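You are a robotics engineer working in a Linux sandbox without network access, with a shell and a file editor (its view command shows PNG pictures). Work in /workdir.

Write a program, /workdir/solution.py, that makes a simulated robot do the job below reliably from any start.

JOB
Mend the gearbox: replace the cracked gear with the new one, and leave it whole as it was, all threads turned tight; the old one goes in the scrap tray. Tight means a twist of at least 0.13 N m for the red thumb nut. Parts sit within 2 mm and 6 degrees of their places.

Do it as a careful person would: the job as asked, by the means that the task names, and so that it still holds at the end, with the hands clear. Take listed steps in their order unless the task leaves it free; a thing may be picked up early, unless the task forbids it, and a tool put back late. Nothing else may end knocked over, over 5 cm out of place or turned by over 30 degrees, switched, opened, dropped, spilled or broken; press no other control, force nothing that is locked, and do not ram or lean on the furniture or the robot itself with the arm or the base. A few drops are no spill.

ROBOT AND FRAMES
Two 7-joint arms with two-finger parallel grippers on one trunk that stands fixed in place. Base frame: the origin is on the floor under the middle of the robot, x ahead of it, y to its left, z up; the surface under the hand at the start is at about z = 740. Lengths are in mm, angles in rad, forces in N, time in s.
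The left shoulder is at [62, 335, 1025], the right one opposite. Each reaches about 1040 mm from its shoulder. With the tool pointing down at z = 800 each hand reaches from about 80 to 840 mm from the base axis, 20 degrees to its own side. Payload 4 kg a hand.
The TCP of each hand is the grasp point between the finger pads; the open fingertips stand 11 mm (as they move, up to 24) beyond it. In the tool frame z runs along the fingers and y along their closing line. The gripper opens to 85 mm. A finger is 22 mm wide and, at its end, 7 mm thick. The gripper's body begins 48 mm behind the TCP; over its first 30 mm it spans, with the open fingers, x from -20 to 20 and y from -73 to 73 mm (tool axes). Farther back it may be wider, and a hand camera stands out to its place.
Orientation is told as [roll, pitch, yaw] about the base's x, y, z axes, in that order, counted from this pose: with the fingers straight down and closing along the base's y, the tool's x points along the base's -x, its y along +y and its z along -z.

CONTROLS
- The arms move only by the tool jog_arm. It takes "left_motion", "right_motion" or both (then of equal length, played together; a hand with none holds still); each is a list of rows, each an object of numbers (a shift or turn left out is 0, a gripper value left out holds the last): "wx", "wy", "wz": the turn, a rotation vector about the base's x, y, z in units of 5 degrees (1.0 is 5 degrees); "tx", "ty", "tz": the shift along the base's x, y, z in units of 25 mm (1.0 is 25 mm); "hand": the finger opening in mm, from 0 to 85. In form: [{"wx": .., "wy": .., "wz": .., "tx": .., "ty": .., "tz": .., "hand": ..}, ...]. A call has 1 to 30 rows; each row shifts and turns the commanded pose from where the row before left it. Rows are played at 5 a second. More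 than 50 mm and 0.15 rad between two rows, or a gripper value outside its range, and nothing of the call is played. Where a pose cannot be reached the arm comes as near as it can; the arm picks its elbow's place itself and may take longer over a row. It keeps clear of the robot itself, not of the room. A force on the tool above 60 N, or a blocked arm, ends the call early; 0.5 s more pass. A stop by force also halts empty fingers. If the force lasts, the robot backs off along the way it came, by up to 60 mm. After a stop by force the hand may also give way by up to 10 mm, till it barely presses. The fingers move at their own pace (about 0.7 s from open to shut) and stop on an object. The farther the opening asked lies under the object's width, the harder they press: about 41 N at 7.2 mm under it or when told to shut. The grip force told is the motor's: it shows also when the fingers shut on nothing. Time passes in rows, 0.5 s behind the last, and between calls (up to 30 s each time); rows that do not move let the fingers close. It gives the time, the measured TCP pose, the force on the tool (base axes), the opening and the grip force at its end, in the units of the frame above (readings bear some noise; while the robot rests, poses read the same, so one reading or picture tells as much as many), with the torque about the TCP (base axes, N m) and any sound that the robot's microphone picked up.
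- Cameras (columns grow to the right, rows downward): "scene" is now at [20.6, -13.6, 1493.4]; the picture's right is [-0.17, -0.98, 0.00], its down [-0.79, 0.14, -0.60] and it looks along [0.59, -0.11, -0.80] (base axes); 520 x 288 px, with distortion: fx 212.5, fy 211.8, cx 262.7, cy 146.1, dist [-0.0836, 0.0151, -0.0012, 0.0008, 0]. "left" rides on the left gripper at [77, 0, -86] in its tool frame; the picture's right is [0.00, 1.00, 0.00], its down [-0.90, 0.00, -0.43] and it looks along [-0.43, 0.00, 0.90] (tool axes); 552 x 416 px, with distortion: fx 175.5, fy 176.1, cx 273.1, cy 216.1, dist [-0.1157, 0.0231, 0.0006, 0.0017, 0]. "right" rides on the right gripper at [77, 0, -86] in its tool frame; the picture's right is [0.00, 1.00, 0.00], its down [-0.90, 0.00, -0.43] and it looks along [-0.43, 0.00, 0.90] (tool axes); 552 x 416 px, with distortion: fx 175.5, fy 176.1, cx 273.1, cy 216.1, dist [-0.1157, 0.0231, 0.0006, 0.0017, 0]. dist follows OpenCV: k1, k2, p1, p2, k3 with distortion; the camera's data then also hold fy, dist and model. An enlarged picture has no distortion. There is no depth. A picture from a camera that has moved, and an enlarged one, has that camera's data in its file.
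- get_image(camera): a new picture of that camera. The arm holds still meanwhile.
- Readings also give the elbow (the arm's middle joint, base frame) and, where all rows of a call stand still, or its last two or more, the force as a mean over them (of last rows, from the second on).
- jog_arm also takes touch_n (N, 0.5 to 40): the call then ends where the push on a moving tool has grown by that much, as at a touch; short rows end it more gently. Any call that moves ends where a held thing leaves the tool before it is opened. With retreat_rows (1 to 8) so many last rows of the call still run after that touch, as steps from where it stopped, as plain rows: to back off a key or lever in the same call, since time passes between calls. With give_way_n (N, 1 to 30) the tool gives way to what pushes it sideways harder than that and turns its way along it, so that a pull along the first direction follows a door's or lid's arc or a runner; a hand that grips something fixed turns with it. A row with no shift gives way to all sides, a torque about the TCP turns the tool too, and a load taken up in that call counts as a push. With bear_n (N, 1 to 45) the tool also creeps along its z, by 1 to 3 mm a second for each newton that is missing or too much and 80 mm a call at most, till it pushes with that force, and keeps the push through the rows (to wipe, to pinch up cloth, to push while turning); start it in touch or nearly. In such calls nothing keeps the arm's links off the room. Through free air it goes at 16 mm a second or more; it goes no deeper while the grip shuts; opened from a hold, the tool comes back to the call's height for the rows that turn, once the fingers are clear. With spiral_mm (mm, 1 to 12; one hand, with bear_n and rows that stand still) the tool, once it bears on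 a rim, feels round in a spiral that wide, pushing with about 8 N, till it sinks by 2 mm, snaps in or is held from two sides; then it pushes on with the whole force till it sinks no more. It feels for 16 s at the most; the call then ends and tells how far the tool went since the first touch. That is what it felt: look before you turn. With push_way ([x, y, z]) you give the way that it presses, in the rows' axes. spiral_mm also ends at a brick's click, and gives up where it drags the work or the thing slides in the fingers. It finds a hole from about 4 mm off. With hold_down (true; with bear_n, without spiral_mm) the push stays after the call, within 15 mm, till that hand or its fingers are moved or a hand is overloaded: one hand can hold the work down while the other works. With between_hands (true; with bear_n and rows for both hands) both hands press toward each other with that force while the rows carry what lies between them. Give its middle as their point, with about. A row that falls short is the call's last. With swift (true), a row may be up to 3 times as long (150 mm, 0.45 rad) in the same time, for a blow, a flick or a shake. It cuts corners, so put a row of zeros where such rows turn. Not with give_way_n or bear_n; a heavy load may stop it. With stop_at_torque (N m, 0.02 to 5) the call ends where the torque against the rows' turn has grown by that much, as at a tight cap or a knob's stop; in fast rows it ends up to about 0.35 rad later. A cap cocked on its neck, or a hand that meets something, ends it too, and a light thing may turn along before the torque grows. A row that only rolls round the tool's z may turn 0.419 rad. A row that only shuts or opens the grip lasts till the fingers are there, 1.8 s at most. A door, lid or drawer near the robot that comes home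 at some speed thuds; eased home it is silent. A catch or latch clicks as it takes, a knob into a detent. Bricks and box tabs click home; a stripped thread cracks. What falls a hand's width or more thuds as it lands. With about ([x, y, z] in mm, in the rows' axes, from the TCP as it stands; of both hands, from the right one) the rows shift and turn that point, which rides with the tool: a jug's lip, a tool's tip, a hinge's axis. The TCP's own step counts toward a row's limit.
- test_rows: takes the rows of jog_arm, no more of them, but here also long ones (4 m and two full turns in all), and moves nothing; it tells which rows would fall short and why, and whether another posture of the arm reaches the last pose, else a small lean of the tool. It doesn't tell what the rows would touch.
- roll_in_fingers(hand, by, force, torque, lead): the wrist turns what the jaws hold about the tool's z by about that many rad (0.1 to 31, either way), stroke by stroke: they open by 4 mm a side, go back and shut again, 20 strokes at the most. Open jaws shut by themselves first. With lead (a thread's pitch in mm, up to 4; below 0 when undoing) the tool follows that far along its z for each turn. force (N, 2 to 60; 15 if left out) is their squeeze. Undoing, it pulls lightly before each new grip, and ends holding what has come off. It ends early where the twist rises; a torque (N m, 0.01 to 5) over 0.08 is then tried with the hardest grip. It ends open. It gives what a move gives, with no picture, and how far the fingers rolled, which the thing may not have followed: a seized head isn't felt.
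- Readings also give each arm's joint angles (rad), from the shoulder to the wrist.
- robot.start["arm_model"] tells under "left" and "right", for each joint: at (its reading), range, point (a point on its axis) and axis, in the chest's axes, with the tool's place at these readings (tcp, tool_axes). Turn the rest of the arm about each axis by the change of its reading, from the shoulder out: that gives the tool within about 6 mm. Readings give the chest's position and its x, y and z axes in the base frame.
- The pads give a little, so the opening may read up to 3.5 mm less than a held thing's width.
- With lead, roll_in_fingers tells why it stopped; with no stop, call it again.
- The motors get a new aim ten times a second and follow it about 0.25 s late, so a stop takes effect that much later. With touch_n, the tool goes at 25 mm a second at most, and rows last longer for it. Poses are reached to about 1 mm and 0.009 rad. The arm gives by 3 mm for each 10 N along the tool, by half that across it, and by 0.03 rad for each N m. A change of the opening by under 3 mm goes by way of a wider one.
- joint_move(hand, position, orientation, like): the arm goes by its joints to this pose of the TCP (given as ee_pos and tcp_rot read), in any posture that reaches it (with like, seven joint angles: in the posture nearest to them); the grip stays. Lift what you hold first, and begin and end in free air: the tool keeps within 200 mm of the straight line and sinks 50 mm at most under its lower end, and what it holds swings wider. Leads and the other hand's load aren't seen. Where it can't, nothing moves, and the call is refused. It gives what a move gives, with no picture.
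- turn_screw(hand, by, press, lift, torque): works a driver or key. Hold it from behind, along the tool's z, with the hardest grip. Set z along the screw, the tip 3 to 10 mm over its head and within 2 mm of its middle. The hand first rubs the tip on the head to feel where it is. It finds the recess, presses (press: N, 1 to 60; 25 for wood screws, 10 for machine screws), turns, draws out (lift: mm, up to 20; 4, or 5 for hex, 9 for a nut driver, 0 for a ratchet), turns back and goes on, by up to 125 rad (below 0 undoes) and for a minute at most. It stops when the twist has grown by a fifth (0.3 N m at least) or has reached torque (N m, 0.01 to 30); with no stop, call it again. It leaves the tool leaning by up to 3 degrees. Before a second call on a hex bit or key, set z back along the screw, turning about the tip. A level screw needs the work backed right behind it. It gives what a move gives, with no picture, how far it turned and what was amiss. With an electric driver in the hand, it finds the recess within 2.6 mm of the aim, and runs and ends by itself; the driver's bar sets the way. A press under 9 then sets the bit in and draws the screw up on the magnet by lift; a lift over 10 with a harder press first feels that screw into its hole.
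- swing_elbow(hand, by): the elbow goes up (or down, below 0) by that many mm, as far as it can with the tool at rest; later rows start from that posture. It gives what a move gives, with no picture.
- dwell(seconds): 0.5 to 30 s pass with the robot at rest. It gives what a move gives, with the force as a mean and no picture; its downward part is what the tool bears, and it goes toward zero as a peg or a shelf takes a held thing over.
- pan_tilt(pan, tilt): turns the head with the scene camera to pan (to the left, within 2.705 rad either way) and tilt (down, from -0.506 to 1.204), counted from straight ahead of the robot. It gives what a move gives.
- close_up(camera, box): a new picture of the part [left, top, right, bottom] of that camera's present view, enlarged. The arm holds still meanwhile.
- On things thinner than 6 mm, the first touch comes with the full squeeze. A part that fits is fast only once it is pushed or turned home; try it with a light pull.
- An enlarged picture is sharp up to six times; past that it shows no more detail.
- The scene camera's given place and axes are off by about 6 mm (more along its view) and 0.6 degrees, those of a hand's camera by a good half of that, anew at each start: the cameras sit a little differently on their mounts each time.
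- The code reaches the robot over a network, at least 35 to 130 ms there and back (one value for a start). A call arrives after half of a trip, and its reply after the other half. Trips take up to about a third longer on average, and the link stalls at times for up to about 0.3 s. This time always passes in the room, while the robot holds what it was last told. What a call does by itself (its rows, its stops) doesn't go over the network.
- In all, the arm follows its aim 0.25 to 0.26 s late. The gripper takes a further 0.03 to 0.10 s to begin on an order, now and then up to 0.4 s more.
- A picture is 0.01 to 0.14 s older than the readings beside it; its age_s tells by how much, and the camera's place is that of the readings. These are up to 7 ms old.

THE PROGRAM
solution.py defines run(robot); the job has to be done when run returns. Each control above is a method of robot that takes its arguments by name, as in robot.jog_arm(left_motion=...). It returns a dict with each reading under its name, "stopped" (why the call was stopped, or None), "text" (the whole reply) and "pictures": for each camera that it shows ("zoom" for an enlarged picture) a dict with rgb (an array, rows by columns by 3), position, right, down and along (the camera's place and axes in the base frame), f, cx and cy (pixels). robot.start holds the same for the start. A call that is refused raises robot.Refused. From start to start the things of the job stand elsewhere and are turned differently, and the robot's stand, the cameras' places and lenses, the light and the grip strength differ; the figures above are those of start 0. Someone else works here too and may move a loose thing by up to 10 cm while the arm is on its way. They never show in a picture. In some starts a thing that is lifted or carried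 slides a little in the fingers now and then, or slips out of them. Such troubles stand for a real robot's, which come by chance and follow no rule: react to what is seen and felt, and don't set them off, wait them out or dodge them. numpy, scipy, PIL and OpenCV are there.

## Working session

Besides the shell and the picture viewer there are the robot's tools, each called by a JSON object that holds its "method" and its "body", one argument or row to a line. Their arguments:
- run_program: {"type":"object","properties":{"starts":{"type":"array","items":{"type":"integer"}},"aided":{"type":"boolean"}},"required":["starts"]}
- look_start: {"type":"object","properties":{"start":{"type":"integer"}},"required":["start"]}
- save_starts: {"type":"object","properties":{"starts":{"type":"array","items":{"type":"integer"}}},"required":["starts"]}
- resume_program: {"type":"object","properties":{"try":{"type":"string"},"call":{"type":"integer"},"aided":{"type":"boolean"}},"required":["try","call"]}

Start 0 reads:
t: 0.0
left_ee_pos: [455.0, 67.7, 1118.2]
left_tcp_rot: [-0.001, 0.0, 0.0]
left_contact_force: [-0.1, -0.6, -0.9]
left_moment: [-0.01, -0.02, -0.01]
left_grip_width: 85.3
left_finger_force: 0.0
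left_joint angles: [0.396, 0.41, -0.316, 1.129, 0.124, 1.62, 2.459]
left_elbow: [214.3, 272.9, 1412.8]
right_ee_pos: [506.6, -369.7, 1030.2]
right_tcp_rot: [0.0, -0.002, 0.0]
right_contact_force: [0.1, -0.7, -0.4]
right_moment: [0.02, 0.01, 0.01]
right_grip_width: 85.0
right_finger_force: 0.1
right_joint angles: [0.503, 0.435, 0.901, 1.503, -0.344, 1.37, -2.719]
right_elbow: [221.9, -245.9, 1404.3]
chest position: [0.2, -0.0, 1024.6]
chest axes: [[1.0, 0.0, 0.0], [0.0, 1.0, 0.0], [0.0, 0.0, 1.0]]
head pan, tilt: [-0.176, 0.923]
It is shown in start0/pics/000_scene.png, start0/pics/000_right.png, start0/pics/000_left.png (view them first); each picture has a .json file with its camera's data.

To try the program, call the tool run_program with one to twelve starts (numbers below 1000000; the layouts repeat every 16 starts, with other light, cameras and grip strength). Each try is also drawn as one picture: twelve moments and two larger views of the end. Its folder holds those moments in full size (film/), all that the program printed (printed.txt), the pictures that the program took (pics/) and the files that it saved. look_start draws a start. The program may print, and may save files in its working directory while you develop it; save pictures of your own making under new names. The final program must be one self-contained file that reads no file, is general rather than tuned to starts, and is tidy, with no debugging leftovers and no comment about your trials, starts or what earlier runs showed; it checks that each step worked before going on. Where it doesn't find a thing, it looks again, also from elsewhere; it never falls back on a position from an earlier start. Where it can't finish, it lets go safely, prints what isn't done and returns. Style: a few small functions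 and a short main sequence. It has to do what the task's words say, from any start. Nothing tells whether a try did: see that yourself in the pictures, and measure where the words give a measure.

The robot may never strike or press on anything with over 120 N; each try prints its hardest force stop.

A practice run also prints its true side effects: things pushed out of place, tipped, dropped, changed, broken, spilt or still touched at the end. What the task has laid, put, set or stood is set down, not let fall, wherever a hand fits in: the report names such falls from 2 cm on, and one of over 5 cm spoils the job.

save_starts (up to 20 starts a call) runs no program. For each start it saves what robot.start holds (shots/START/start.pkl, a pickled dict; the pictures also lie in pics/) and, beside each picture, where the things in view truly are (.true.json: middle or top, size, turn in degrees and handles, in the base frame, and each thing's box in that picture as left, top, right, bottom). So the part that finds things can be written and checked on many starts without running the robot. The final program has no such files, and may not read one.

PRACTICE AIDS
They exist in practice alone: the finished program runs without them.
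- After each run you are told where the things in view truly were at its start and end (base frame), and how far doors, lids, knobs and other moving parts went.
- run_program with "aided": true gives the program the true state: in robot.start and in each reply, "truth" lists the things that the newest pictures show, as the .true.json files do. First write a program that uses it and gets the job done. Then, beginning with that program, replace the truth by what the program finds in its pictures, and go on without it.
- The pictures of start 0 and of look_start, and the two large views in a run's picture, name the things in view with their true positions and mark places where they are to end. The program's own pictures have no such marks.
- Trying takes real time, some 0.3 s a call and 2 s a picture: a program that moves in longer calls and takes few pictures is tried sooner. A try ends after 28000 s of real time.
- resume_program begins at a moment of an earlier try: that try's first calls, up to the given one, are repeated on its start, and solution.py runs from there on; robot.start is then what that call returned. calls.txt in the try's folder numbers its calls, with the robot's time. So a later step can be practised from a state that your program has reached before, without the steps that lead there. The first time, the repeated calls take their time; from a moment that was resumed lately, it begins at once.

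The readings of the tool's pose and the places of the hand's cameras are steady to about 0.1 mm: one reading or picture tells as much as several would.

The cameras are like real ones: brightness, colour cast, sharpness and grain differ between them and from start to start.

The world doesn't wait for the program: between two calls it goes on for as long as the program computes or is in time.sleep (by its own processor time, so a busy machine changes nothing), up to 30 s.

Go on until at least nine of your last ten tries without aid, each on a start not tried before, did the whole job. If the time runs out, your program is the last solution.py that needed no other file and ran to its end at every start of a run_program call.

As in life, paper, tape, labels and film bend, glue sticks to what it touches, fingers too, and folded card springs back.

```bash
cd /workdir; ls -laR . | head -50; cat start0/pics/*.json; nproc; free -g; python3 -V
```

```text
.:
total 16
drwxr-xr-x  4 agent agent 4096 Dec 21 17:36 .
drwxr-xr-x 22 root  root  4096 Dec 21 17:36 ..
drwxr-xr-x  2 agent agent 4096 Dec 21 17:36 pics
drwxr-xr-x  3 agent agent 4096 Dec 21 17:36 start0

./pics:
total 8
drwxr-xr-x 2 agent agent 4096 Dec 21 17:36 .
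drwxr-xr-x 4 agent agent 4096 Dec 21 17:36 ..

./start0:
total 12
drwxr-xr-x 3 agent agent 4096 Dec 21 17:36 .
drwxr-xr-x 4 agent agent 4096 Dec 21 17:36 ..
drwxr-xr-x 2 agent agent 4096 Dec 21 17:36 pics

./start0/pics:
total 780
drwxr-xr-x 2 agent agent   4096 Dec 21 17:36 .
drwxr-xr-x 3 agent agent   4096 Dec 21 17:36 ..
-rw-r--r-- 1 agent agent    269 Jan  1  1970 000_left.json
-rw-r--r-- 1 agent agent 297953 Jan  1  1970 000_left.png
-rw-r--r-- 1 agent agent    271 Jan  1  1970 000_right.json
-rw-r--r-- 1 agent agent 269737 Jan  1  1970 000_right.png
-rw-r--r-- 1 agent agent    274 Jan  1  1970 000_scene.json
-rw-r--r-- 1 agent agent 206057 Jan  1  1970 000_scene.png
{"position": [378.6, 68.4, 1204.6], "right": [-0.0009, 1.0, -0.0015], "down": [0.903, 0.0014, 0.4296], "along": [0.4296, -0.001, -0.903], "f": 175.5, "cx": 273.1, "cy": 216.1, "fy": 176.1, "dist": [-0.1157, 0.0231, 0.0006, 0.0017, 0], "model": "radial", "age_s": 0.124}{"position": [429.4, -369.8, 1116.7], "right": [-0.001, 1.0, -0.0007], "down": [0.9024, 0.0012, 0.431], "along": [0.431, -0.0003, -0.9024], "f": 175.5, "cx": 273.1, "cy": 216.1, "fy": 176.1, "dist": [-0.1157, 0.0231, 0.0006, 0.0017, 0], "model": "radial", "age_s": 0.127}{"position": [20.6, -13.6, 1493.4], "right": [-0.175, -0.9846, 0.0], "down": [-0.7854, 0.1396, -0.6031], "along": [0.5938, -0.1055, -0.7977], "f": 212.5, "cx": 262.7, "cy": 146.1, "fy": 211.8, "dist": [-0.0836, 0.0151, -0.0012, 0.0008, 0], "model": "radial", "age_s": 0.125}2
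               total        used        free      shared  buff/cache   available
Mem:               3           0           3           0           0           3
Swap:              0           0           0
Python 3.13.15
```

View /workdir/start0/pics/000_scene.png

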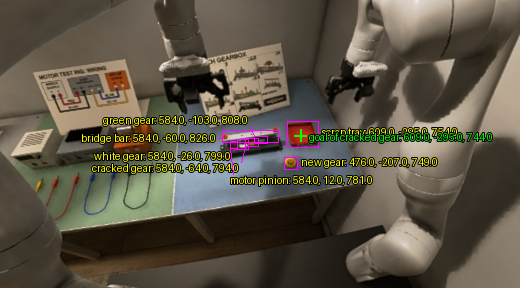

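View /workdir/start0/pics/000_right.png

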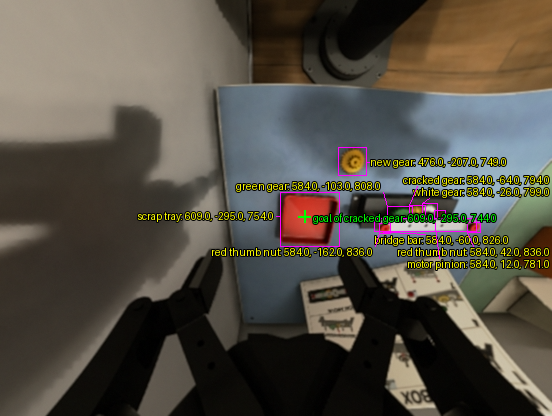

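View /workdir/start0/pics/000_left.png

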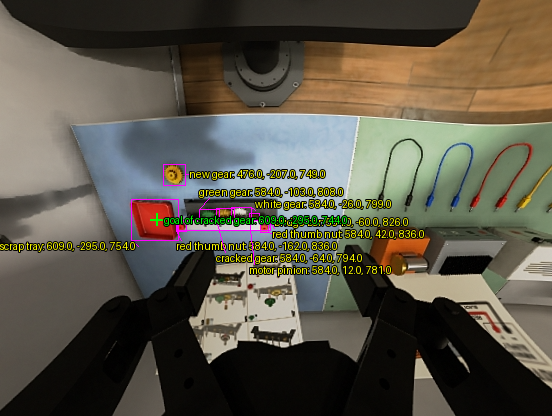

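{"method": "save_starts", "body": {
  "starts": [0,1,2,3,4,5,6,7,8,9,10,11,12,13,14,15]
}}

```text
shots/0: start.pkl, pics/000_scene.true.json, pics/000_right.true.json, pics/000_left.true.json
shots/1: start.pkl, pics/000_scene.true.json, pics/000_right.true.json, pics/000_left.true.json
shots/2: start.pkl, pics/000_scene.true.json, pics/000_right.true.json, pics/000_left.true.json
shots/3: start.pkl, pics/000_scene.true.json, pics/000_right.true.json, pics/000_left.true.json
shots/4: start.pkl, pics/000_scene.true.json, pics/000_right.true.json, pics/000_left.true.json
shots/5: start.pkl, pics/000_scene.true.json, pics/000_right.true.json, pics/000_left.true.json
shots/6: start.pkl, pics/000_scene.true.json, pics/000_right.true.json, pics/000_left.true.json
shots/7: start.pkl, pics/000_scene.true.json, pics/000_right.true.json, pics/000_left.true.json
shots/8: start.pkl, pics/000_scene.true.json, pics/000_right.true.json, pics/000_left.true.json
shots/9: start.pkl, pics/000_scene.true.json, pics/000_right.true.json, pics/000_left.true.json
shots/10: start.pkl, pics/000_scene.true.json, pics/000_right.true.json, pics/000_left.true.json
shots/11: start.pkl, pics/000_scene.true.json, pics/000_right.true.json, pics/000_left.true.json
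shots/12: start.pkl, pics/000_scene.true.json, pics/000_right.true.json, pics/000_left.true.json
shots/13: start.pkl, pics/000_scene.true.json, pics/000_right.true.json, pics/000_left.true.json
shots/14: start.pkl, pics/000_scene.true.json, pics/000_right.true.json, pics/000_left.true.json
shots/15: start.pkl, pics/000_scene.true.json, pics/000_right.true.json, pics/000_left.true.json
```

```bash
cd /workdir; cat > solution.py <<'E'
import numpy as np
def run(robot):
    print({k:v for k,v in robot.start.items() if k!='pictures'})
    robot.close_up(camera="scene", box=[190,35,300,115])
    robot.close_up(camera="scene", box=[210,110,330,180])
    robot.close_up(camera="left", box=[120,150,290,270])
    robot.close_up(camera="left", box=[170,250,320,360])
    r=robot.close_up(camera="right", box=[330,140,500,260])
    print({k:v for k,v in r.items() if k!='pictures'})
    print({k:(v if k!='rgb' else v.shape) for k,v in r['pictures']['zoom'].items()})
E
```

```text
(no output)
```

{"method": "run_program", "body": {
  "starts": [0],
  "aided": true
}}

```text
start 0: the program ran to its end; ended at 1 s after 5 calls; force stops 0; side effects: none; picture: runs/002_start0/film.png
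truly, at the start (base frame, mm): white gear middle [584.0, -26.0, 799.0], turned -90.0 degrees; new gear middle [476.0, -207.0, 749.0], turned 113.0 degrees; green gear middle [584.0, -103.0, 808.0], turned -90.0 degrees; bridge bar middle [584.0, -60.0, 826.0], turned -90.0 degrees; red thumb nut middle [584.0, 42.0, 836.0], turned -90.0 degrees; red thumb nut middle [584.0, -162.0, 836.0], turned -90.0 degrees; cracked gear middle [584.0, -64.0, 794.0], turned -90.0 degrees; scrap tray top [609.0, -295.0, 744.0], turned -94.0 degrees; scrap tray middle [609.0, -295.0, 754.0], turned -94.0 degrees; motor pinion middle [584.0, 12.0, 781.0], turned to 0.0 degrees (shut 0.0, open 360.0)
truly, at the end (base frame, mm): white gear middle [584.0, -26.0, 799.0], turned -90.0 degrees; new gear middle [476.0, -207.0, 749.0], turned 113.0 degrees; green gear middle [584.0, -103.0, 808.0], turned -90.0 degrees; brass sleeve middle [584.0, -64.0, 812.0], turned -90.0 degrees; bridge bar middle [584.0, -60.0, 826.0], turned -90.0 degrees; red thumb nut middle [584.0, 42.0, 836.0], turned -90.0 degrees; red thumb nut middle [584.0, -162.0, 836.0], turned -90.0 degrees; cracked gear middle [584.0, -64.0, 794.0], turned -90.0 degrees; scrap tray top [609.0, -295.0, 744.0], turned -94.0 degrees; scrap tray middle [609.0, -295.0, 754.0], turned -94.0 degrees; motor pinion middle [584.0, 12.0, 781.0], turned to 0.0 degrees (shut 0.0, open 360.0)
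truly, parts that move: motor pinion turns from 0 (shut) to 360 (open) degrees: 0 at the start, 0 to 0 on the way, 0 at the end
3.05433, 3.05433]], 'point': [[60.0, -330.0, -128.4], [62.6, -334.7, 0.0], [143.2, -297.6, 190.8], [222.9, -249.3, 379.6], [411.3, -327.3, 336.0], [506.1, -369.6, 314.9], [506.4, -369.5, 147.5]], 'axis': [[0.0, 0.0, 1.0], [-0.4818, 0.8763, 0.0], [-0.3688, -0.2028, -0.9071], [0.3243, 0.8865, -0.33], [-0.8941, 0.4012, 0.1989], [0.4094, 0.9124, 0.0002], [-0.0012, 0.0003, 1.0]], 'slides': [False, False, False, False, False, False, False], 'tcp': [506.6, -369.6, 5.4], 'tool_axes': [[-1.0, -0.0004, -0.0012], [-0.0004, 1.0, -0.0003], [0.0012, -0.0003, -1.0]]}}}
{'stopped': None, 'text': '2.68 times; it has an f, cx and cy of its own', '2.68 times; it has an f, cx and cy of its own': '', 'truth': [{'name': 'white gear', 'centre': [584.0, -26.0, 799.0], 'size': [55.0, 56.0, 45.0], 'yaw': -90.0, 'tilt': 0, 'foot_top_z': [777.0, 822.0]}, {'name': 'new gear', 'centre': [476.0, -207.0, 749.0], 'size': [55.0, 56.0, 18.0], 'yaw': 113.0, 'tilt': 0, 'foot_top_z': [740.0, 758.0]}, {'name': 'green gear', 'centre': [584.0, -103.0, 808.0], 'size': [55.0, 56.0, 27.0], 'yaw': -90.0, 'tilt': 0, 'foot_top_z': [795.0, 822.0]}, {'name': 'brass sleeve', 'centre': [584.0, -64.0, 812.0], 'size': [12.0, 12.0, 19.0], 'yaw': -90.0, 'tilt': 0, 'foot_top_z': [803.0, 822.0]}, {'name': 'bridge bar', 'centre': [584.0, -60.0, 826.0], 'size': [226.0, 24.0, 8.0], 'yaw': -90.0, 'tilt': 0, 'foot_top_z': [822.0, 830.0]}, {'name': 'red thumb nut', 'centre': [584.0, 42.0, 836.0], 'size': [20.0, 20.0, 12.0], 'yaw': -90.0, 'tilt': 0, 'foot_top_z': [830.0, 842.0]}, {'name': 'red thumb nut', 'centre': [584.0, -162.0, 836.0], 'size': [20.0, 20.0, 12.0], 'yaw': -90.0, 'tilt': 0, 'foot_top_z': [830.0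, 842.0]}, {'name': 'cracked gear', 'centre': [584.0, -64.0, 794.0], 'size': [55.0, 56.0, 18.0], 'yaw': -90.0, 'tilt': 0, 'foot_top_z': [785.0, 803.0]}, {'name': 'scrap tray', 'top': [609.0, -295.0, 744.0], 'size': [114.0, 114.0], 'yaw': -94.0}, {'name': 'scrap tray', 'centre': [609.0, -295.0, 754.0], 'size': [120.0, 120.0, 28.0], 'yaw': -94.0, 'tilt': 0, 'foot_top_z': [740.0, 768.0]}, {'name': 'motor pinion', 'centre': [584.0, 12.0, 781.0], 'moves': 'turns', 'axis': [0.0, 0.0, 1.0], 'pivot': [584.0, 12.0, 776.0], 'now': 0.0, 'shut_open': [0.0, 360.0]}]}
{'position': array([ 429.4, -369.7, 1116.6]), 'right': array([-9.e-04,  1.e+00, -7.e-04]), 'down': array([0.9024, 0.0012, 0.4309]), 'along': array([ 4.309e-01, -2.000e-04, -9.024e-01]), 'f': 471.1, 'cx': -154.6, 'cy': 259.5, 'age_s': 0.116, 'rgb': (417, 552, 3)}
```

```bash
cd /workdir; ls -R runs shots/0; cat runs/002_start0/printed.txt | head -c 6000; cat runs/002_start0/calls.txt; for i in $(seq 0 15); do python3 - <<E
import json,pickle
d={}
for c in ['scene','left','right']:
    t=json.load(open('shots/$i/pics/000_%s.true.json'%c))
    if $i==0 and c=='scene': print(t)
E
done
```

```text
runs:
002_start0

runs/002_start0:
calls.txt
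film
film.png
pics
printed.txt
solution.py

runs/002_start0/film:
00_0s.png
01_0s.png
02_0s.png
03_0s.png
04_0s.png
05_0s.png
06_1s.png
07_1s.png
08_1s.png
09_1s.png
10_1s.png
11_1s.png

runs/002_start0/pics:
000_left.json
000_left.png
000_right.json
000_right.png
000_scene.json
000_scene.png
001_zoom.json
001_zoom.png
002_zoom.json
002_zoom.png
003_zoom.json
003_zoom.png
004_zoom.json
004_zoom.png
005_zoom.json
005_zoom.png

shots/0:
pics
start.pkl

shots/0/pics:
000_left.json
000_left.png
000_left.true.json
000_right.json
000_right.png
000_right.true.json
000_scene.json
000_scene.png
000_scene.true.json
{'stopped': None, 'text': 't: 0.0\nleft_ee_pos: [455.0, 67.7, 1118.2]\nleft_tcp_rot: [-0.001, 0.0, 0.0]\nleft_contact_force: [-0.1, -0.6, -0.9]\nleft_moment: [-0.01, -0.02, -0.01]\nleft_grip_width: 85.3\nleft_finger_force: 0.0\nleft_joint angles: [0.396, 0.41, -0.316, 1.129, 0.124, 1.62, 2.459]\nleft_elbow: [214.3, 272.9, 1412.8]\nright_ee_pos: [506.6, -369.7, 1030.2]\nright_tcp_rot: [0.0, -0.002, 0.0]\nright_contact_force: [0.1, -0.7, -0.4]\nright_moment: [0.02, 0.01, 0.01]\nright_grip_width: 85.0\nright_finger_force: 0.1\nright_joint angles: [0.503, 0.435, 0.901, 1.503, -0.344, 1.37, -2.719]\nright_elbow: [221.9, -245.9, 1404.3]\nchest position: [0.2, -0.0, 1024.6]\nchest axes: [[1.0, 0.0, 0.0], [0.0, 1.0, 0.0], [0.0, 0.0, 1.0]]\nhead pan, tilt: [-0.176, 0.923]', 't': 0.0, 'left_ee_pos': [455.0, 67.7, 1118.2], 'left_tcp_rot': [-0.001, 0.0, 0.0], 'left_contact_force': [-0.1, -0.6, -0.9], 'left_moment': [-0.01, -0.02, -0.01], 'left_grip_width': 85.3, 'left_finger_force': 0.0, 'left_joint angles': [0.396, 0.41, -0.316, 1.129, 0.124, 1.62, 2.459], 'left_elbow': [214.3, 272.9, 1412.8], 'right_ee_pos': [506.6, -369.7, 1030.2], 'right_tcp_rot': [0.0, -0.002, 0.0], 'right_contact_force':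 [0.1, -0.7, -0.4], 'right_moment': [0.02, 0.01, 0.01], 'right_grip_width': 85.0, 'right_finger_force': 0.1, 'right_joint angles': [0.503, 0.435, 0.901, 1.503, -0.344, 1.37, -2.719], 'right_elbow': [221.9, -245.9, 1404.3], 'chest position': [0.2, -0.0, 1024.6], 'chest axes': [[1.0, 0.0, 0.0], [0.0, 1.0, 0.0], [0.0, 0.0, 1.0]], 'head pan, tilt': [-0.176, 0.923], 'truth': [{'name': 'white gear', 'centre': [584.0, -26.0, 799.0], 'size': [55.0, 56.0, 45.0], 'yaw': -90.0, 'tilt': 0, 'foot_top_z': [777.0, 822.0]}, {'name': 'new gear', 'centre': [476.0, -207.0, 749.0], 'size': [55.0, 56.0, 18.0], 'yaw': 113.0, 'tilt': 0, 'foot_top_z': [740.0, 758.0]}, {'name': 'green gear', 'centre': [584.0, -103.0, 808.0], 'size': [55.0, 56.0, 27.0], 'yaw': -90.0, 'tilt': 0, 'foot_top_z': [795.0, 822.0]}, {'name': 'bridge bar', 'centre': [584.0, -60.0, 826.0], 'size': [226.0, 24.0, 8.0], 'yaw': -90.0, 'tilt': 0, 'foot_top_z': [822.0, 830.0]}, {'name': 'red thumb nut', 'centre': [584.0, 42.0, 836.0], 'size': [20.0, 20.0, 12.0], 'yaw': -90.0, 'tilt': 0, 'foot_top_z': [830.0, 842.0]}, {'name': 'red thumb nut', 'centre': [584.0, -162.0, 836.0], 'size': [20.0, 20.0, 12.0], 'yaw': -90.0, 'tilt': 0, 'foot_top_z': [830.0, 842.0]}, {'name': 'cracked gear', 'centre': [584.0, -64.0, 794.0], 'size': [55.0, 56.0, 18.0], 'yaw': -90.0, 'tilt': 0, 'foot_top_z': [785.0, 803.0]}, {'name': 'scrap tray', 'top': [609.0, -295.0, 744.0], 'size': [114.0, 114.0], 'yaw': -94.0}, {'name': 'scrap tray', 'centre': [609.0, -295.0, 754.0], 'size': [120.0, 120.0, 28.0], 'yaw': -94.0, 'tilt': 0, 'foot_top_z': [740.0, 768.0]}, {'name': 'motor pinion', 'centre': [584.0, 12.0, 781.0], 'moves': 'turns', 'axis': [0.0, 0.0, 1.0], 'pivot': [584.0, 12.0, 776.0], 'now': 0.0, 'shut_open': [0.0, 360.0]}], 'arm_model': {'left': {'at': [0.39654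, 0.41033, -0.31625, 1.1287, 0.12374, 1.61984, 2.45934], 'range': [[-3.05433, 3.05433], [-2.19911, 2.19911], [-3.05433, 3.05433], [0.03491, 2.53073], [-3.05433, 3.05433], [-2.04204, 2.04204], [-3.05433, 3.05433]], 'point': [[60.0, 330.0, -128.4], [62.1, 335.0, 0.0], [142.0, 308.4, 192.9], [215.4, 271.1, 386.6], [373.0, 135.0, 397.7], [455.0, 68.2, 403.0], [454.9, 67.9, 235.5]], 'axis': [[0.0, 0.0, -1.0], [0.3862, 0.9224, 0.0], [0.368, -0.1541, 0.917], [0.6301, 0.7665, -0.1241], [0.7755, -0.6294, 0.0496], [0.6302, 0.7764, -0.0009], [-0.0001, -0.001, -1.0]], 'slides': [False, False, False, False, False, False, False], 'tcp': [454.9, 67.8, 93.5], 'tool_axes': [[-1.0, -0.0003, 0.0001], [-0.0003, 1.0, -0.001], [-0.0001, -0.001, -1.0]]}, 'right': {'at': [0.50283, 0.43441, 0.90129, 1.5029, -0.34366, 1.36939, -2.7194], 'range': [[-3.05433, 3.05433], [-2.19911, 2.19911], [-3.05433, 3.05433], [0.03491, 2.53073], [-3.05433, 3.05433], [-2.04204, 2.04204], [-3.05433, 3.05433]], 'point': [[60.0, -330.0, -128.4], [62.6, -334.7, 0.0], [143.2, -297.6, 190.8], [222.9, -249.3, 379.6], [411.3, -327.3, 336.0], [506.1, -369.6, 314.9], [506.4, -369.5, 147.5]], 'axis': [[0.0, 0.0, 1.0], [-0.4818, 0.8763, 0.0], [-0.3688, -0.2028, -0.9071], [0.3243, 0.8865, -0.33], [-0.8941, 0.4012, 0.1989], [0.4094, 0.9124, 0.0002], [-0.0012, 0.0003, 1.0]], 'slides': [False, False, False, False, False, False, False], 'tcp': [506.6, -369.6, 5.4], 'tool_axes': [[-1.0, -0.0004, -0.0012], [-0.0004, 1.0, -0.0003], [0.0012, -0.0003, -1.0]]}}}
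{'stopped': None, 'text': '2.68 times; it has an f, cx and cy of its own', '2.68 times; it has an f, cx and cy of its own': '', 'truth': [{'name': 'white gear', 'centre': [584.0, -26.0, 799.0], 'size': [55.0, 56.0, 45.0], 'yaw': -90.0, 'tilt': 0, 'foot_top_z': [777.0, 822.0]}, {'name': 'new gear', 'centre': [476.0, -207.0, 749.0], 'size': [55.0, 56.0, 18.0], 'yaw': 113.0, 'tilt': 0, 'foot_top_z': [740.0, 758.0]}, {'name': 'green gear', 'centre': [584.0, -103.0, 808.0], 'size': [55.0, 56.0, 27.0], 'yaw': -90.0, 'tilt': 0, 'foot_top_z': [795.0, 822.0]}, {'name': 'brass sleeve', 'centre': [584.0, -64.0, 812.0], 'size': [12.0, 12.0, 19.0], 'yaw': -90.0, 'tilt': 0, 'foot_top_z': [803.0, 822.0]}, {'name': 'bridge bar', 'centre': [584.0, -60.0, 826.0], 'size': [226.0, 24.0, 8.0], 'yaw': -90.0, 'tilt': 0, 'foot_top_z': [822.0, 830.0]}, {'name': 'red thumb nut', 'centre': [584.0, 42.0, 836.0], 'size': [20.0, 20.0, 12.0], 'yaw': -90.0, 'tilt': 0, 'foot_top_z': [830.0, 842.0]}, {'name': 'red thumb nut', 'centre': [584.0, -162.0, 836.0], 'size': [20.0, 20.0, 12.0], 'yaw': -90.0, 'tilt': 0, 'foot_top_z': [830.0, 842.0]}, {'name': 'cracked gear', 'centre': [584.0, -64.0, 794.0], 'size': [55.0, 56.0, 18.0], 'yaw': -90.0, 'tilt': 0, 'foot_top_z': [785.0, 803.0]}, {'name': 'scrap tray', 'top': [609.0, -295.0, 744.0], 'size': [114.0, 114.0], 'yaw': -94.0}, {'name': 'scrap tray', 'centre': [609.0, -295.0, 754.0], 'size': [120.0, 120.0, 28.0], 'yaw': -94.0, 'tilt': 0,1 0.1 s close_up
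2 0.2 s close_up
3 0.3 s close_up
4 0.5 s close_up
5 0.6 s close_up
{'time_s': 0.0, 'things': [{'name': 'white gear', 'centre': [584.0, -26.0, 799.0], 'size': [55.0, 56.0, 45.0], 'yaw': -90.0, 'tilt': 0, 'foot_top_z': [777.0, 822.0], 'box': [237, 139, 248, 149]}, {'name': 'new gear', 'centre': [476.0, -207.0, 749.0], 'size': [55.0, 56.0, 18.0], 'yaw': 113.0, 'tilt': 0, 'foot_top_z': [740.0, 758.0], 'box': [284, 157, 297, 169]}, {'name': 'green gear', 'centre': [584.0, -103.0, 808.0], 'size': [55.0, 56.0, 27.0], 'yaw': -90.0, 'tilt': 0, 'foot_top_z': [795.0, 822.0], 'box': [254, 136, 267, 143]}, {'name': 'bridge bar', 'centre': [584.0, -60.0, 826.0], 'size': [226.0, 24.0, 8.0], 'yaw': -90.0, 'tilt': 0, 'foot_top_z': [822.0, 830.0], 'box': [222, 130, 278, 142]}, {'name': 'red thumb nut', 'centre': [584.0, 42.0, 836.0], 'size': [20.0, 20.0, 12.0], 'yaw': -90.0, 'tilt': 0, 'foot_top_z': [830.0, 842.0]}, {'name': 'red thumb nut', 'centre': [584.0, -162.0, 836.0], 'size': [20.0, 20.0, 12.0], 'yaw': -90.0, 'tilt': 0, 'foot_top_z': [830.0, 842.0]}, {'name': 'cracked gear', 'centre': [584.0, -64.0, 794.0], 'size': [55.0, 56.0, 18.0], 'yaw': -90.0, 'tilt': 0, 'foot_top_z': [785.0, 803.0], 'box': [245, 138, 258, 146]}, {'name': 'scrap tray', 'top': [609.0, -295.0, 744.0], 'size': [114.0, 114.0], 'yaw': -94.0}, {'name': 'scrap tray', 'centre': [609.0, -295.0, 754.0], 'size': [120.0, 120.0, 28.0], 'yaw': -94.0, 'tilt': 0, 'foot_top_z': [740.0, 768.0], 'box': [287, 121, 318, 147]}, {'name': 'motor pinion', 'centre': [584.0, 12.0, 781.0], 'moves': 'turns', 'axis': [0.0, 0.0, 1.0], 'pivot': [584.0, 12.0, 776.0], 'now': 0.0, 'shut_open': [0.0, 360.0], 'box': [230, 141, 237, 148]}]}
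```

View /workdir/runs/002_start0/pics/001_zoom.png

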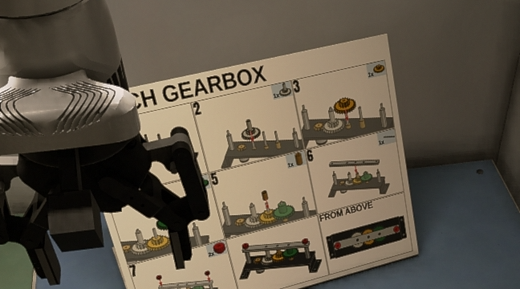

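View /workdir/runs/002_start0/pics/002_zoom.png

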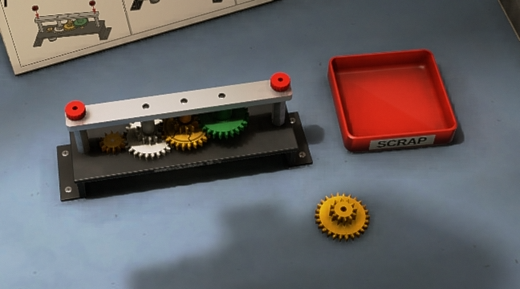

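View /workdir/runs/002_start0/pics/003_zoom.png

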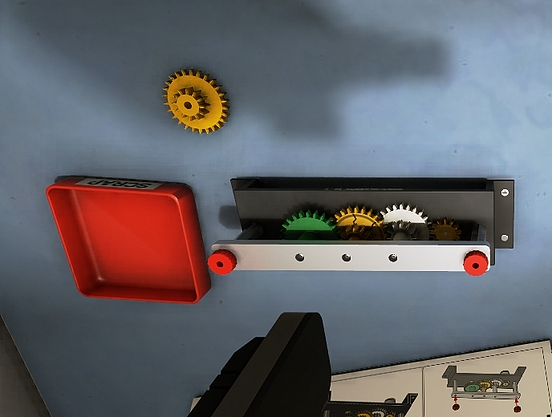

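View /workdir/runs/002_start0/pics/004_zoom.png

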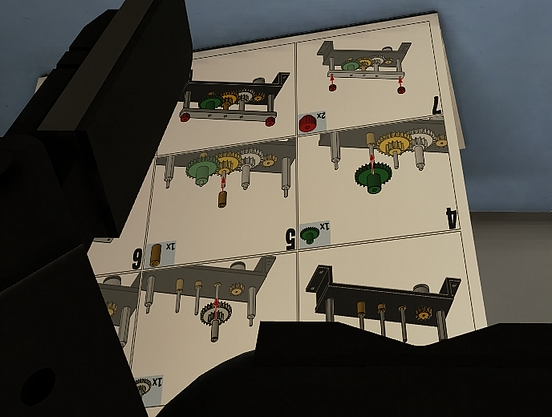

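```bash
cd /workdir; cat > summ.py <<'E'
import json,pickle
import numpy as np
from PIL import Image
for i in range(16):
    d={}
    for c in ['scene','left','right']:
        t=json.load(open(f'shots/{i}/pics/000_{c}.true.json'))
        for th in t['things']:
            if 'centre' in th: d[(th['name'],tuple(th['centre']))]=th
    s=pickle.load(open(f'shots/{i}/start.pkl','rb'))
    print(i,s['left_ee_pos'],s['right_ee_pos'],s['head pan, tilt'],s['chest position'])
    print('   ',[ (k[0],k[1],v.get('yaw'),v.get('size')) for k,v in sorted(d.items())])
im=Image.new('RGB',(520*4,288*4))
for i in range(16):
    s=pickle.load(open(f'shots/{i}/start.pkl','rb'))
    im.paste(Image.fromarray(s['pictures']['scene']['rgb']),(520*(i%4),288*(i//4)))
im.save('all_scene.png')
E
python3 summ.py
```

```text
0 [455.0, 67.7, 1118.2] [506.6, -369.7, 1030.2] [-0.176, 0.923] [0.2, -0.0, 1024.6]
    [('bridge bar', (584.0, -60.0, 826.0), -90.0, [226.0, 24.0, 8.0]), ('cracked gear', (584.0, -64.0, 794.0), -90.0, [55.0, 56.0, 18.0]), ('green gear', (584.0, -103.0, 808.0), -90.0, [55.0, 56.0, 27.0]), ('motor pinion', (584.0, 12.0, 781.0), None, None), ('new gear', (476.0, -207.0, 749.0), 113.0, [55.0, 56.0, 18.0]), ('red thumb nut', (584.0, -162.0, 836.0), -90.0, [20.0, 20.0, 12.0]), ('red thumb nut', (584.0, 42.0, 836.0), -90.0, [20.0, 20.0, 12.0]), ('scrap tray', (609.0, -295.0, 754.0), -94.0, [120.0, 120.0, 28.0]), ('white gear', (584.0, -26.0, 799.0), -90.0, [55.0, 56.0, 45.0])]
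1 [373.9, 41.6, 1053.1] [402.3, -365.5, 1119.3] [-0.295, 1.026] [0.1, -0.2, 1024.6]
    [('black lead', (341.0, 362.0, 743.0), None, None), ('black plug', (450.0, 317.0, 745.0), -90.0, [11.0, 11.0, 60.0]), ('bridge bar', (484.0, -110.0, 826.0), -90.0, [226.0, 24.0, 8.0]), ('cracked gear', (484.0, -114.0, 794.0), -90.0, [55.0, 56.0, 18.0]), ('gearbox leaflet', (724.0, -53.0, 873.0), -70.0, [420.0, 193.0, 265.0]), ('green gear', (484.0, -152.0, 808.0), -90.0, [55.0, 56.0, 27.0]), ('motor pinion', (484.0, -38.0, 781.0), None, None), ('new gear', (351.0, -194.0, 749.0), 71.0, [55.0, 56.0, 18.0]), ('red thumb nut', (484.0, -212.0, 836.0), -90.0, [20.0, 20.0, 12.0]), ('red thumb nut', (484.0, -8.0, 836.0), -90.0, [20.0, 20.0, 12.0]), ('scrap tray', (433.0, -376.0, 754.0), -65.0, [120.0, 120.0, 28.0]), ('white gear', (484.0, -76.0, 799.0), -90.0, [55.0, 56.0, 45.0])]
2 [443.8, 120.2, 1125.2] [518.7, -352.1, 1024.2] [-0.621, 1.108] [0.1, -0.0, 1024.8]
    [('bridge bar', (484.0, -60.0, 826.0), -90.0, [226.0, 24.0, 8.0]), ('cracked gear', (484.0, -64.0, 794.0), -90.0, [55.0, 56.0, 18.0]), ('gearbox leaflet', (638.0, 68.0, 873.0), -89.0, [420.0, 193.0, 265.0]), ('green gear', (484.0, -103.0, 808.0), -90.0, [55.0, 56.0, 27.0]), ('motor pinion', (484.0, 12.0, 781.0), None, None), ('new gear', (363.0, -300.0, 749.0), 60.0, [55.0, 56.0, 18.0]), ('red thumb nut', (484.0, -162.0, 836.0), -90.0, [20.0, 20.0, 12.0]), ('red thumb nut', (484.0, 42.0, 836.0), -90.0, [20.0, 20.0, 12.0]), ('scrap tray', (509.0, -295.0, 754.0), -94.0, [120.0, 120.0, 28.0]), ('white gear', (484.0, -26.0, 799.0), -90.0, [55.0, 56.0, 45.0])]
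3 [540.5, 55.7, 1066.8] [434.1, -327.0, 1108.0] [-0.206, 1.073] [0.1, 0.1, 1024.9]
    [('bridge bar', (484.0, -60.0, 826.0), -90.0, [226.0, 24.0, 8.0]), ('cracked gear', (484.0, -64.0, 794.0), -90.0, [55.0, 56.0, 18.0]), ('gearbox leaflet', (765.0, -173.0, 873.0), -87.0, [420.0, 193.0, 265.0]), ('green gear', (484.0, -103.0, 808.0), -90.0, [55.0, 56.0, 27.0]), ('motor pinion', (484.0, 12.0, 781.0), None, None), ('new gear', (408.0, -56.0, 749.0), -11.0, [55.0, 56.0, 18.0]), ('red thumb nut', (484.0, -162.0, 836.0), -90.0, [20.0, 20.0, 12.0]), ('red thumb nut', (484.0, 42.0, 836.0), -90.0, [20.0, 20.0, 12.0]), ('scrap tray', (323.0, -337.0, 754.0), -56.0, [120.0, 120.0, 28.0]), ('white gear', (484.0, -26.0, 799.0), -90.0, [55.0, 56.0, 45.0])]
4 [541.5, 45.7, 1107.4] [429.3, -333.3, 1080.3] [-0.3, 1.042] [-0.1, -0.0, 1024.8]
    [('bridge bar', (484.0, -110.0, 826.0), -90.0, [226.0, 24.0, 8.0]), ('cracked gear', (484.0, -114.0, 794.0), -90.0, [55.0, 56.0, 18.0]), ('gearbox leaflet', (665.0, -182.0, 873.0), -88.0, [420.0, 193.0, 265.0]), ('green gear', (484.0, -153.0, 808.0), -90.0, [55.0, 56.0, 27.0]), ('motor pinion', (484.0, -38.0, 781.0), None, None), ('new gear', (285.0, -353.0, 749.0), -80.0, [55.0, 56.0, 18.0]), ('red thumb nut', (484.0, -212.0, 836.0), -90.0, [20.0, 20.0, 12.0]), ('red thumb nut', (484.0, -8.0, 836.0), -90.0, [20.0, 20.0, 12.0]), ('scrap tray', (359.0, -188.0, 754.0), -53.0, [120.0, 120.0, 28.0]), ('white gear', (484.0, -76.0, 799.0), -90.0, [55.0, 56.0, 45.0])]
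5 [453.5, 75.6, 1093.9] [468.1, -276.3, 1062.8] [-0.216, 0.925] [0.2, 0.1, 1024.9]
    [('bridge bar', (584.0, -60.0, 826.0), -90.0, [226.0, 24.0, 8.0]), ('cracked gear', (584.0, -64.0, 794.0), -90.0, [55.0, 56.0, 18.0]), ('green gear', (584.0, -102.0, 808.0), -90.0, [55.0, 56.0, 27.0]), ('motor pinion', (584.0, 12.0, 781.0), None, None), ('new gear', (460.0, -314.0, 749.0), 75.0, [55.0, 56.0, 18.0]), ('red thumb nut', (584.0, -162.0, 836.0), -90.0, [20.0, 20.0, 12.0]), ('red thumb nut', (584.0, 42.0, 836.0), -90.0, [20.0, 20.0, 12.0]), ('scrap tray', (584.0, -267.0, 754.0), -165.0, [120.0, 120.0, 28.0]), ('white gear', (584.0, -26.0, 799.0), -90.0, [55.0, 56.0, 45.0])]
6 [439.1, 136.4, 1123.1] [473.0, -267.5, 1089.2] [-0.304, 1.019] [-0.1, -0.1, 1024.8]
    [('black plug', (500.0, 367.0, 745.0), -90.0, [11.0, 11.0, 60.0]), ('bridge bar', (534.0, -60.0, 826.0), -90.0, [226.0, 24.0, 8.0]), ('cracked gear', (534.0, -64.0, 794.0), -90.0, [55.0, 56.0, 18.0]), ('green gear', (534.0, -102.0, 808.0), -90.0, [55.0, 56.0, 27.0]), ('motor pinion', (534.0, 12.0, 781.0), None, None), ('new gear', (506.0, -279.0, 749.0), 77.0, [55.0, 56.0, 18.0]), ('red thumb nut', (534.0, -162.0, 836.0), -90.0, [20.0, 20.0, 12.0]), ('red thumb nut', (534.0, 42.0, 836.0), -90.0, [20.0, 20.0, 12.0]), ('scrap tray', (385.0, -234.0, 754.0), -7.0, [120.0, 120.0, 28.0]), ('white gear', (534.0, -26.0, 799.0), -90.0, [55.0, 56.0, 45.0])]
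7 [450.1, 93.7, 1041.5] [479.0, -257.0, 1065.2] [-0.515, 1.166] [-0.0, -0.1, 1024.8]
    [('black plug', (450.0, 367.0, 745.0), -90.0, [11.0, 11.0, 60.0]), ('bridge bar', (484.0, -60.0, 826.0), -90.0, [226.0, 24.0, 8.0]), ('cracked gear', (484.0, -64.0, 794.0), -90.0, [55.0, 56.0, 18.0]), ('gearbox leaflet', (702.0, 42.0, 873.0), -91.0, [420.0, 193.0, 265.0]), ('green gear', (484.0, -102.0, 808.0), -90.0, [55.0, 56.0, 27.0]), ('motor pinion', (484.0, 12.0, 781.0), None, None), ('new gear', (442.0, -345.0, 749.0), -67.0, [55.0, 56.0, 18.0]), ('red thumb nut', (484.0, -162.0, 836.0), -90.0, [20.0, 20.0, 12.0]), ('red thumb nut', (484.0, 42.0, 836.0), -90.0, [20.0, 20.0, 12.0]), ('scrap tray', (379.0, -123.0, 754.0), -160.0, [120.0, 120.0, 28.0]), ('white gear', (484.0, -26.0, 799.0), -90.0, [55.0, 56.0, 45.0])]
8 [588.6, 54.8, 1041.2] [488.8, -392.8, 1039.5] [-0.487, 1.089] [0.0, -0.1, 1024.8]
    [('black plug', (400.0, 317.0, 745.0), -90.0, [11.0, 11.0, 60.0]), ('bridge bar', (434.0, -110.0, 826.0), -90.0, [226.0, 24.0, 8.0]), ('cracked gear', (434.0, -114.0, 794.0), -90.0, [55.0, 56.0, 18.0]), ('gearbox leaflet', (725.0, -153.0, 873.0), -95.0, [420.0, 193.0, 265.0]), ('green gear', (434.0, -153.0, 808.0), -90.0, [55.0, 56.0, 27.0]), ('motor pinion', (434.0, -38.0, 781.0), None, None), ('motor stand', (549.0, 397.0, 806.0), -90.0, [130.0, 130.0, 132.0]), ('new gear', (370.0, -380.0, 749.0), -151.0, [55.0, 56.0, 18.0]), ('red thumb nut', (434.0, -212.0, 836.0), -90.0, [20.0, 20.0, 12.0]), ('red thumb nut', (434.0, -8.0, 836.0), -90.0, [20.0, 20.0, 12.0]), ('scrap tray', (291.0, -192.0, 754.0), -117.0, [120.0, 120.0, 28.0]), ('white gear', (434.0, -76.0, 799.0), -90.0, [55.0, 56.0, 45.0])]
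9 [370.9, 63.0, 1127.6] [483.4, -399.3, 1042.6] [-0.511, 0.965] [-0.2, -0.1, 1024.8]
    [('bridge bar', (484.0, -60.0, 826.0), -90.0, [226.0, 24.0, 8.0]), ('cracked gear', (484.0, -64.0, 794.0), -90.0, [55.0, 56.0, 18.0]), ('gearbox leaflet', (707.0, -141.0, 873.0), -80.0, [420.0, 193.0, 265.0]), ('green gear', (484.0, -103.0, 808.0), -90.0, [55.0, 56.0, 27.0]), ('motor pinion', (484.0, 12.0, 781.0), None, None), ('new gear', (313.0, -275.0, 749.0), 164.0, [55.0, 56.0, 18.0]), ('red thumb nut', (484.0, -162.0, 836.0), -90.0, [20.0, 20.0, 12.0]), ('red thumb nut', (484.0, 42.0, 836.0), -90.0, [20.0, 20.0, 12.0]), ('scrap tray', (483.0, -282.0, 754.0), -85.0, [120.0, 120.0, 28.0]), ('white gear', (484.0, -26.0, 799.0), -90.0, [55.0, 56.0, 45.0])]
10 [375.9, 15.8, 1108.9] [417.1, -348.0, 1122.5] [-0.312, 1.004] [-0.0, -0.1, 1024.9]
    [('bridge bar', (534.0, -110.0, 826.0), -90.0, [226.0, 24.0, 8.0]), ('cracked gear', (534.0, -114.0, 794.0), -90.0, [55.0, 56.0, 18.0]), ('green gear', (534.0, -152.0, 808.0), -90.0, [55.0, 56.0, 27.0]), ('motor pinion', (534.0, -38.0, 781.0), None, None), ('new gear', (508.0, -370.0, 749.0), -103.0, [55.0, 56.0, 18.0]), ('red thumb nut', (534.0, -212.0, 836.0), -90.0, [20.0, 20.0, 12.0]), ('red thumb nut', (534.0, -8.0, 836.0), -90.0, [20.0, 20.0, 12.0]), ('scrap tray', (354.0, -212.0, 754.0), -91.0, [120.0, 120.0, 28.0]), ('white gear', (534.0, -76.0, 799.0), -90.0, [55.0, 56.0, 45.0])]
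11 [580.7, 75.8, 1030.6] [338.1, -311.8, 1036.8] [-0.464, 1.075] [-0.2, 0.0, 1024.7]
    [('black plug', (400.0, 367.0, 745.0), -90.0, [11.0, 11.0, 60.0]), ('bridge bar', (434.0, -60.0, 826.0), -90.0, [226.0, 24.0, 8.0]), ('cracked gear', (434.0, -64.0, 794.0), -90.0, [55.0, 56.0, 18.0]), ('gearbox leaflet', (634.0, 22.0, 873.0), -91.0, [420.0, 193.0, 265.0]), ('green gear', (434.0, -103.0, 808.0), -90.0, [55.0, 56.0, 27.0]), ('motor pinion', (434.0, 12.0, 781.0), None, None), ('motor stand', (549.0, 447.0, 806.0), -90.0, [130.0, 130.0, 132.0]), ('new gear', (273.0, -76.0, 749.0), -135.0, [55.0, 56.0, 18.0]), ('red thumb nut', (434.0, -162.0, 836.0), -90.0, [20.0, 20.0, 12.0]), ('red thumb nut', (434.0, 42.0, 836.0), -90.0, [20.0, 20.0, 12.0]), ('scrap tray', (383.0, -305.0, 754.0), 44.0, [120.0, 120.0, 28.0]), ('white gear', (434.0, -26.0, 799.0), -90.0, [55.0, 56.0, 45.0])]
12 [519.9, 158.0, 1019.1] [452.8, -300.5, 1097.0] [-0.398, 1.124] [0.1, -0.0, 1024.8]
    [('black lead', (441.0, 412.0, 743.0), None, None), ('black plug', (550.0, 367.0, 745.0), -90.0, [11.0, 11.0, 60.0]), ('black plug', (550.0, 457.0, 745.0), -90.0, [11.0, 11.0, 60.0]), ('bridge bar', (584.0, -60.0, 826.0), -90.0, [226.0, 24.0, 8.0]), ('cracked gear', (584.0, -64.0, 794.0), -90.0, [55.0, 56.0, 18.0]), ('gearbox leaflet', (819.0, -17.0, 873.0), -99.0, [420.0, 193.0, 265.0]), ('green gear', (584.0, -102.0, 808.0), -90.0, [55.0, 56.0, 27.0]), ('motor pinion', (584.0, 12.0, 781.0), None, None), ('motor stand', (699.0, 447.0, 806.0), -90.0, [130.0, 130.0, 132.0]), ('new gear', (491.0, -319.0, 749.0), -99.0, [55.0, 56.0, 18.0]), ('red thumb nut', (584.0, -162.0, 836.0), -90.0, [20.0, 20.0, 12.0]), ('red thumb nut', (584.0, 42.0, 836.0), -90.0, [20.0, 20.0, 12.0]), ('scrap tray', (442.0, -113.0, 754.0),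 30.0, [120.0, 120.0, 28.0]), ('white gear', (584.0, -26.0, 799.0), -90.0, [55.0, 56.0, 45.0])]
13 [450.2, 94.2, 1096.1] [478.1, -382.8, 1025.9] [-0.501, 0.984] [-0.0, -0.1, 1024.6]
    [('black plug', (450.0, 367.0, 745.0), -90.0, [11.0, 11.0, 60.0]), ('bridge bar', (484.0, -60.0, 826.0), -90.0, [226.0, 24.0, 8.0]), ('cracked gear', (484.0, -64.0, 794.0), -90.0, [55.0, 56.0, 18.0]), ('gearbox leaflet', (745.0, -84.0, 873.0), -74.0, [420.0, 193.0, 265.0]), ('green gear', (484.0, -102.0, 808.0), -90.0, [55.0, 56.0, 27.0]), ('motor pinion', (484.0, 12.0, 781.0), None, None), ('new gear', (324.0, -199.0, 749.0), 99.0, [55.0, 56.0, 18.0]), ('red thumb nut', (484.0, -162.0, 836.0), -90.0, [20.0, 20.0, 12.0]), ('red thumb nut', (484.0, 42.0, 836.0), -90.0, [20.0, 20.0, 12.0]), ('scrap tray', (509.0, -295.0, 754.0), -94.0, [120.0, 120.0, 28.0]), ('white gear', (484.0, -26.0, 799.0), -90.0, [55.0, 56.0, 45.0])]
14 [443.9, 119.9, 1092.0] [449.4, -306.2, 1111.9] [-0.251, 1.031] [0.1, -0.1, 1024.8]
    [('black plug', (400.0, 367.0, 745.0), -90.0, [11.0, 11.0, 60.0]), ('bridge bar', (434.0, -60.0, 826.0), -90.0, [226.0, 24.0, 8.0]), ('cracked gear', (434.0, -64.0, 794.0), -90.0, [55.0, 56.0, 18.0]), ('gearbox leaflet', (710.0, -76.0, 873.0), -76.0, [420.0, 193.0, 265.0]), ('green gear', (434.0, -102.0, 808.0), -90.0, [55.0, 56.0, 27.0]), ('motor pinion', (434.0, 12.0, 781.0), None, None), ('new gear', (313.0, -371.0, 749.0), -142.0, [55.0, 56.0, 18.0]), ('red thumb nut', (434.0, -162.0, 836.0), -90.0, [20.0, 20.0, 12.0]), ('red thumb nut', (434.0, 42.0, 836.0), -90.0, [20.0, 20.0, 12.0]), ('scrap tray', (336.0, -154.0, 754.0), -99.0, [120.0, 120.0, 28.0]), ('white gear', (434.0, -26.0, 799.0), -90.0, [55.0, 56.0, 45.0])]
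15 [444.8, 115.3, 1097.7] [432.0, -329.5, 1097.6] [-0.298, 1.182] [0.1, 0.0, 1024.6]
    [('black plug', (450.0, 367.0, 745.0), -90.0, [11.0, 11.0, 60.0]), ('bridge bar', (484.0, -60.0, 826.0), -90.0, [226.0, 24.0, 8.0]), ('cracked gear', (484.0, -64.0, 794.0), -90.0, [55.0, 56.0, 18.0]), ('gearbox leaflet', (694.0, 21.0, 873.0), -106.0, [420.0, 193.0, 265.0]), ('green gear', (484.0, -103.0, 808.0), -90.0, [55.0, 56.0, 27.0]), ('motor pinion', (484.0, 12.0, 781.0), None, None), ('new gear', (323.0, -130.0, 749.0), 141.0, [55.0, 56.0, 18.0]), ('red thumb nut', (484.0, -162.0, 836.0), -90.0, [20.0, 20.0, 12.0]), ('red thumb nut', (484.0, 42.0, 836.0), -90.0, [20.0, 20.0, 12.0]), ('scrap tray', (509.0, -295.0, 754.0), -94.0, [120.0, 120.0, 28.0]), ('white gear', (484.0, -26.0, 799.0), -90.0, [55.0, 56.0, 45.0])]
```

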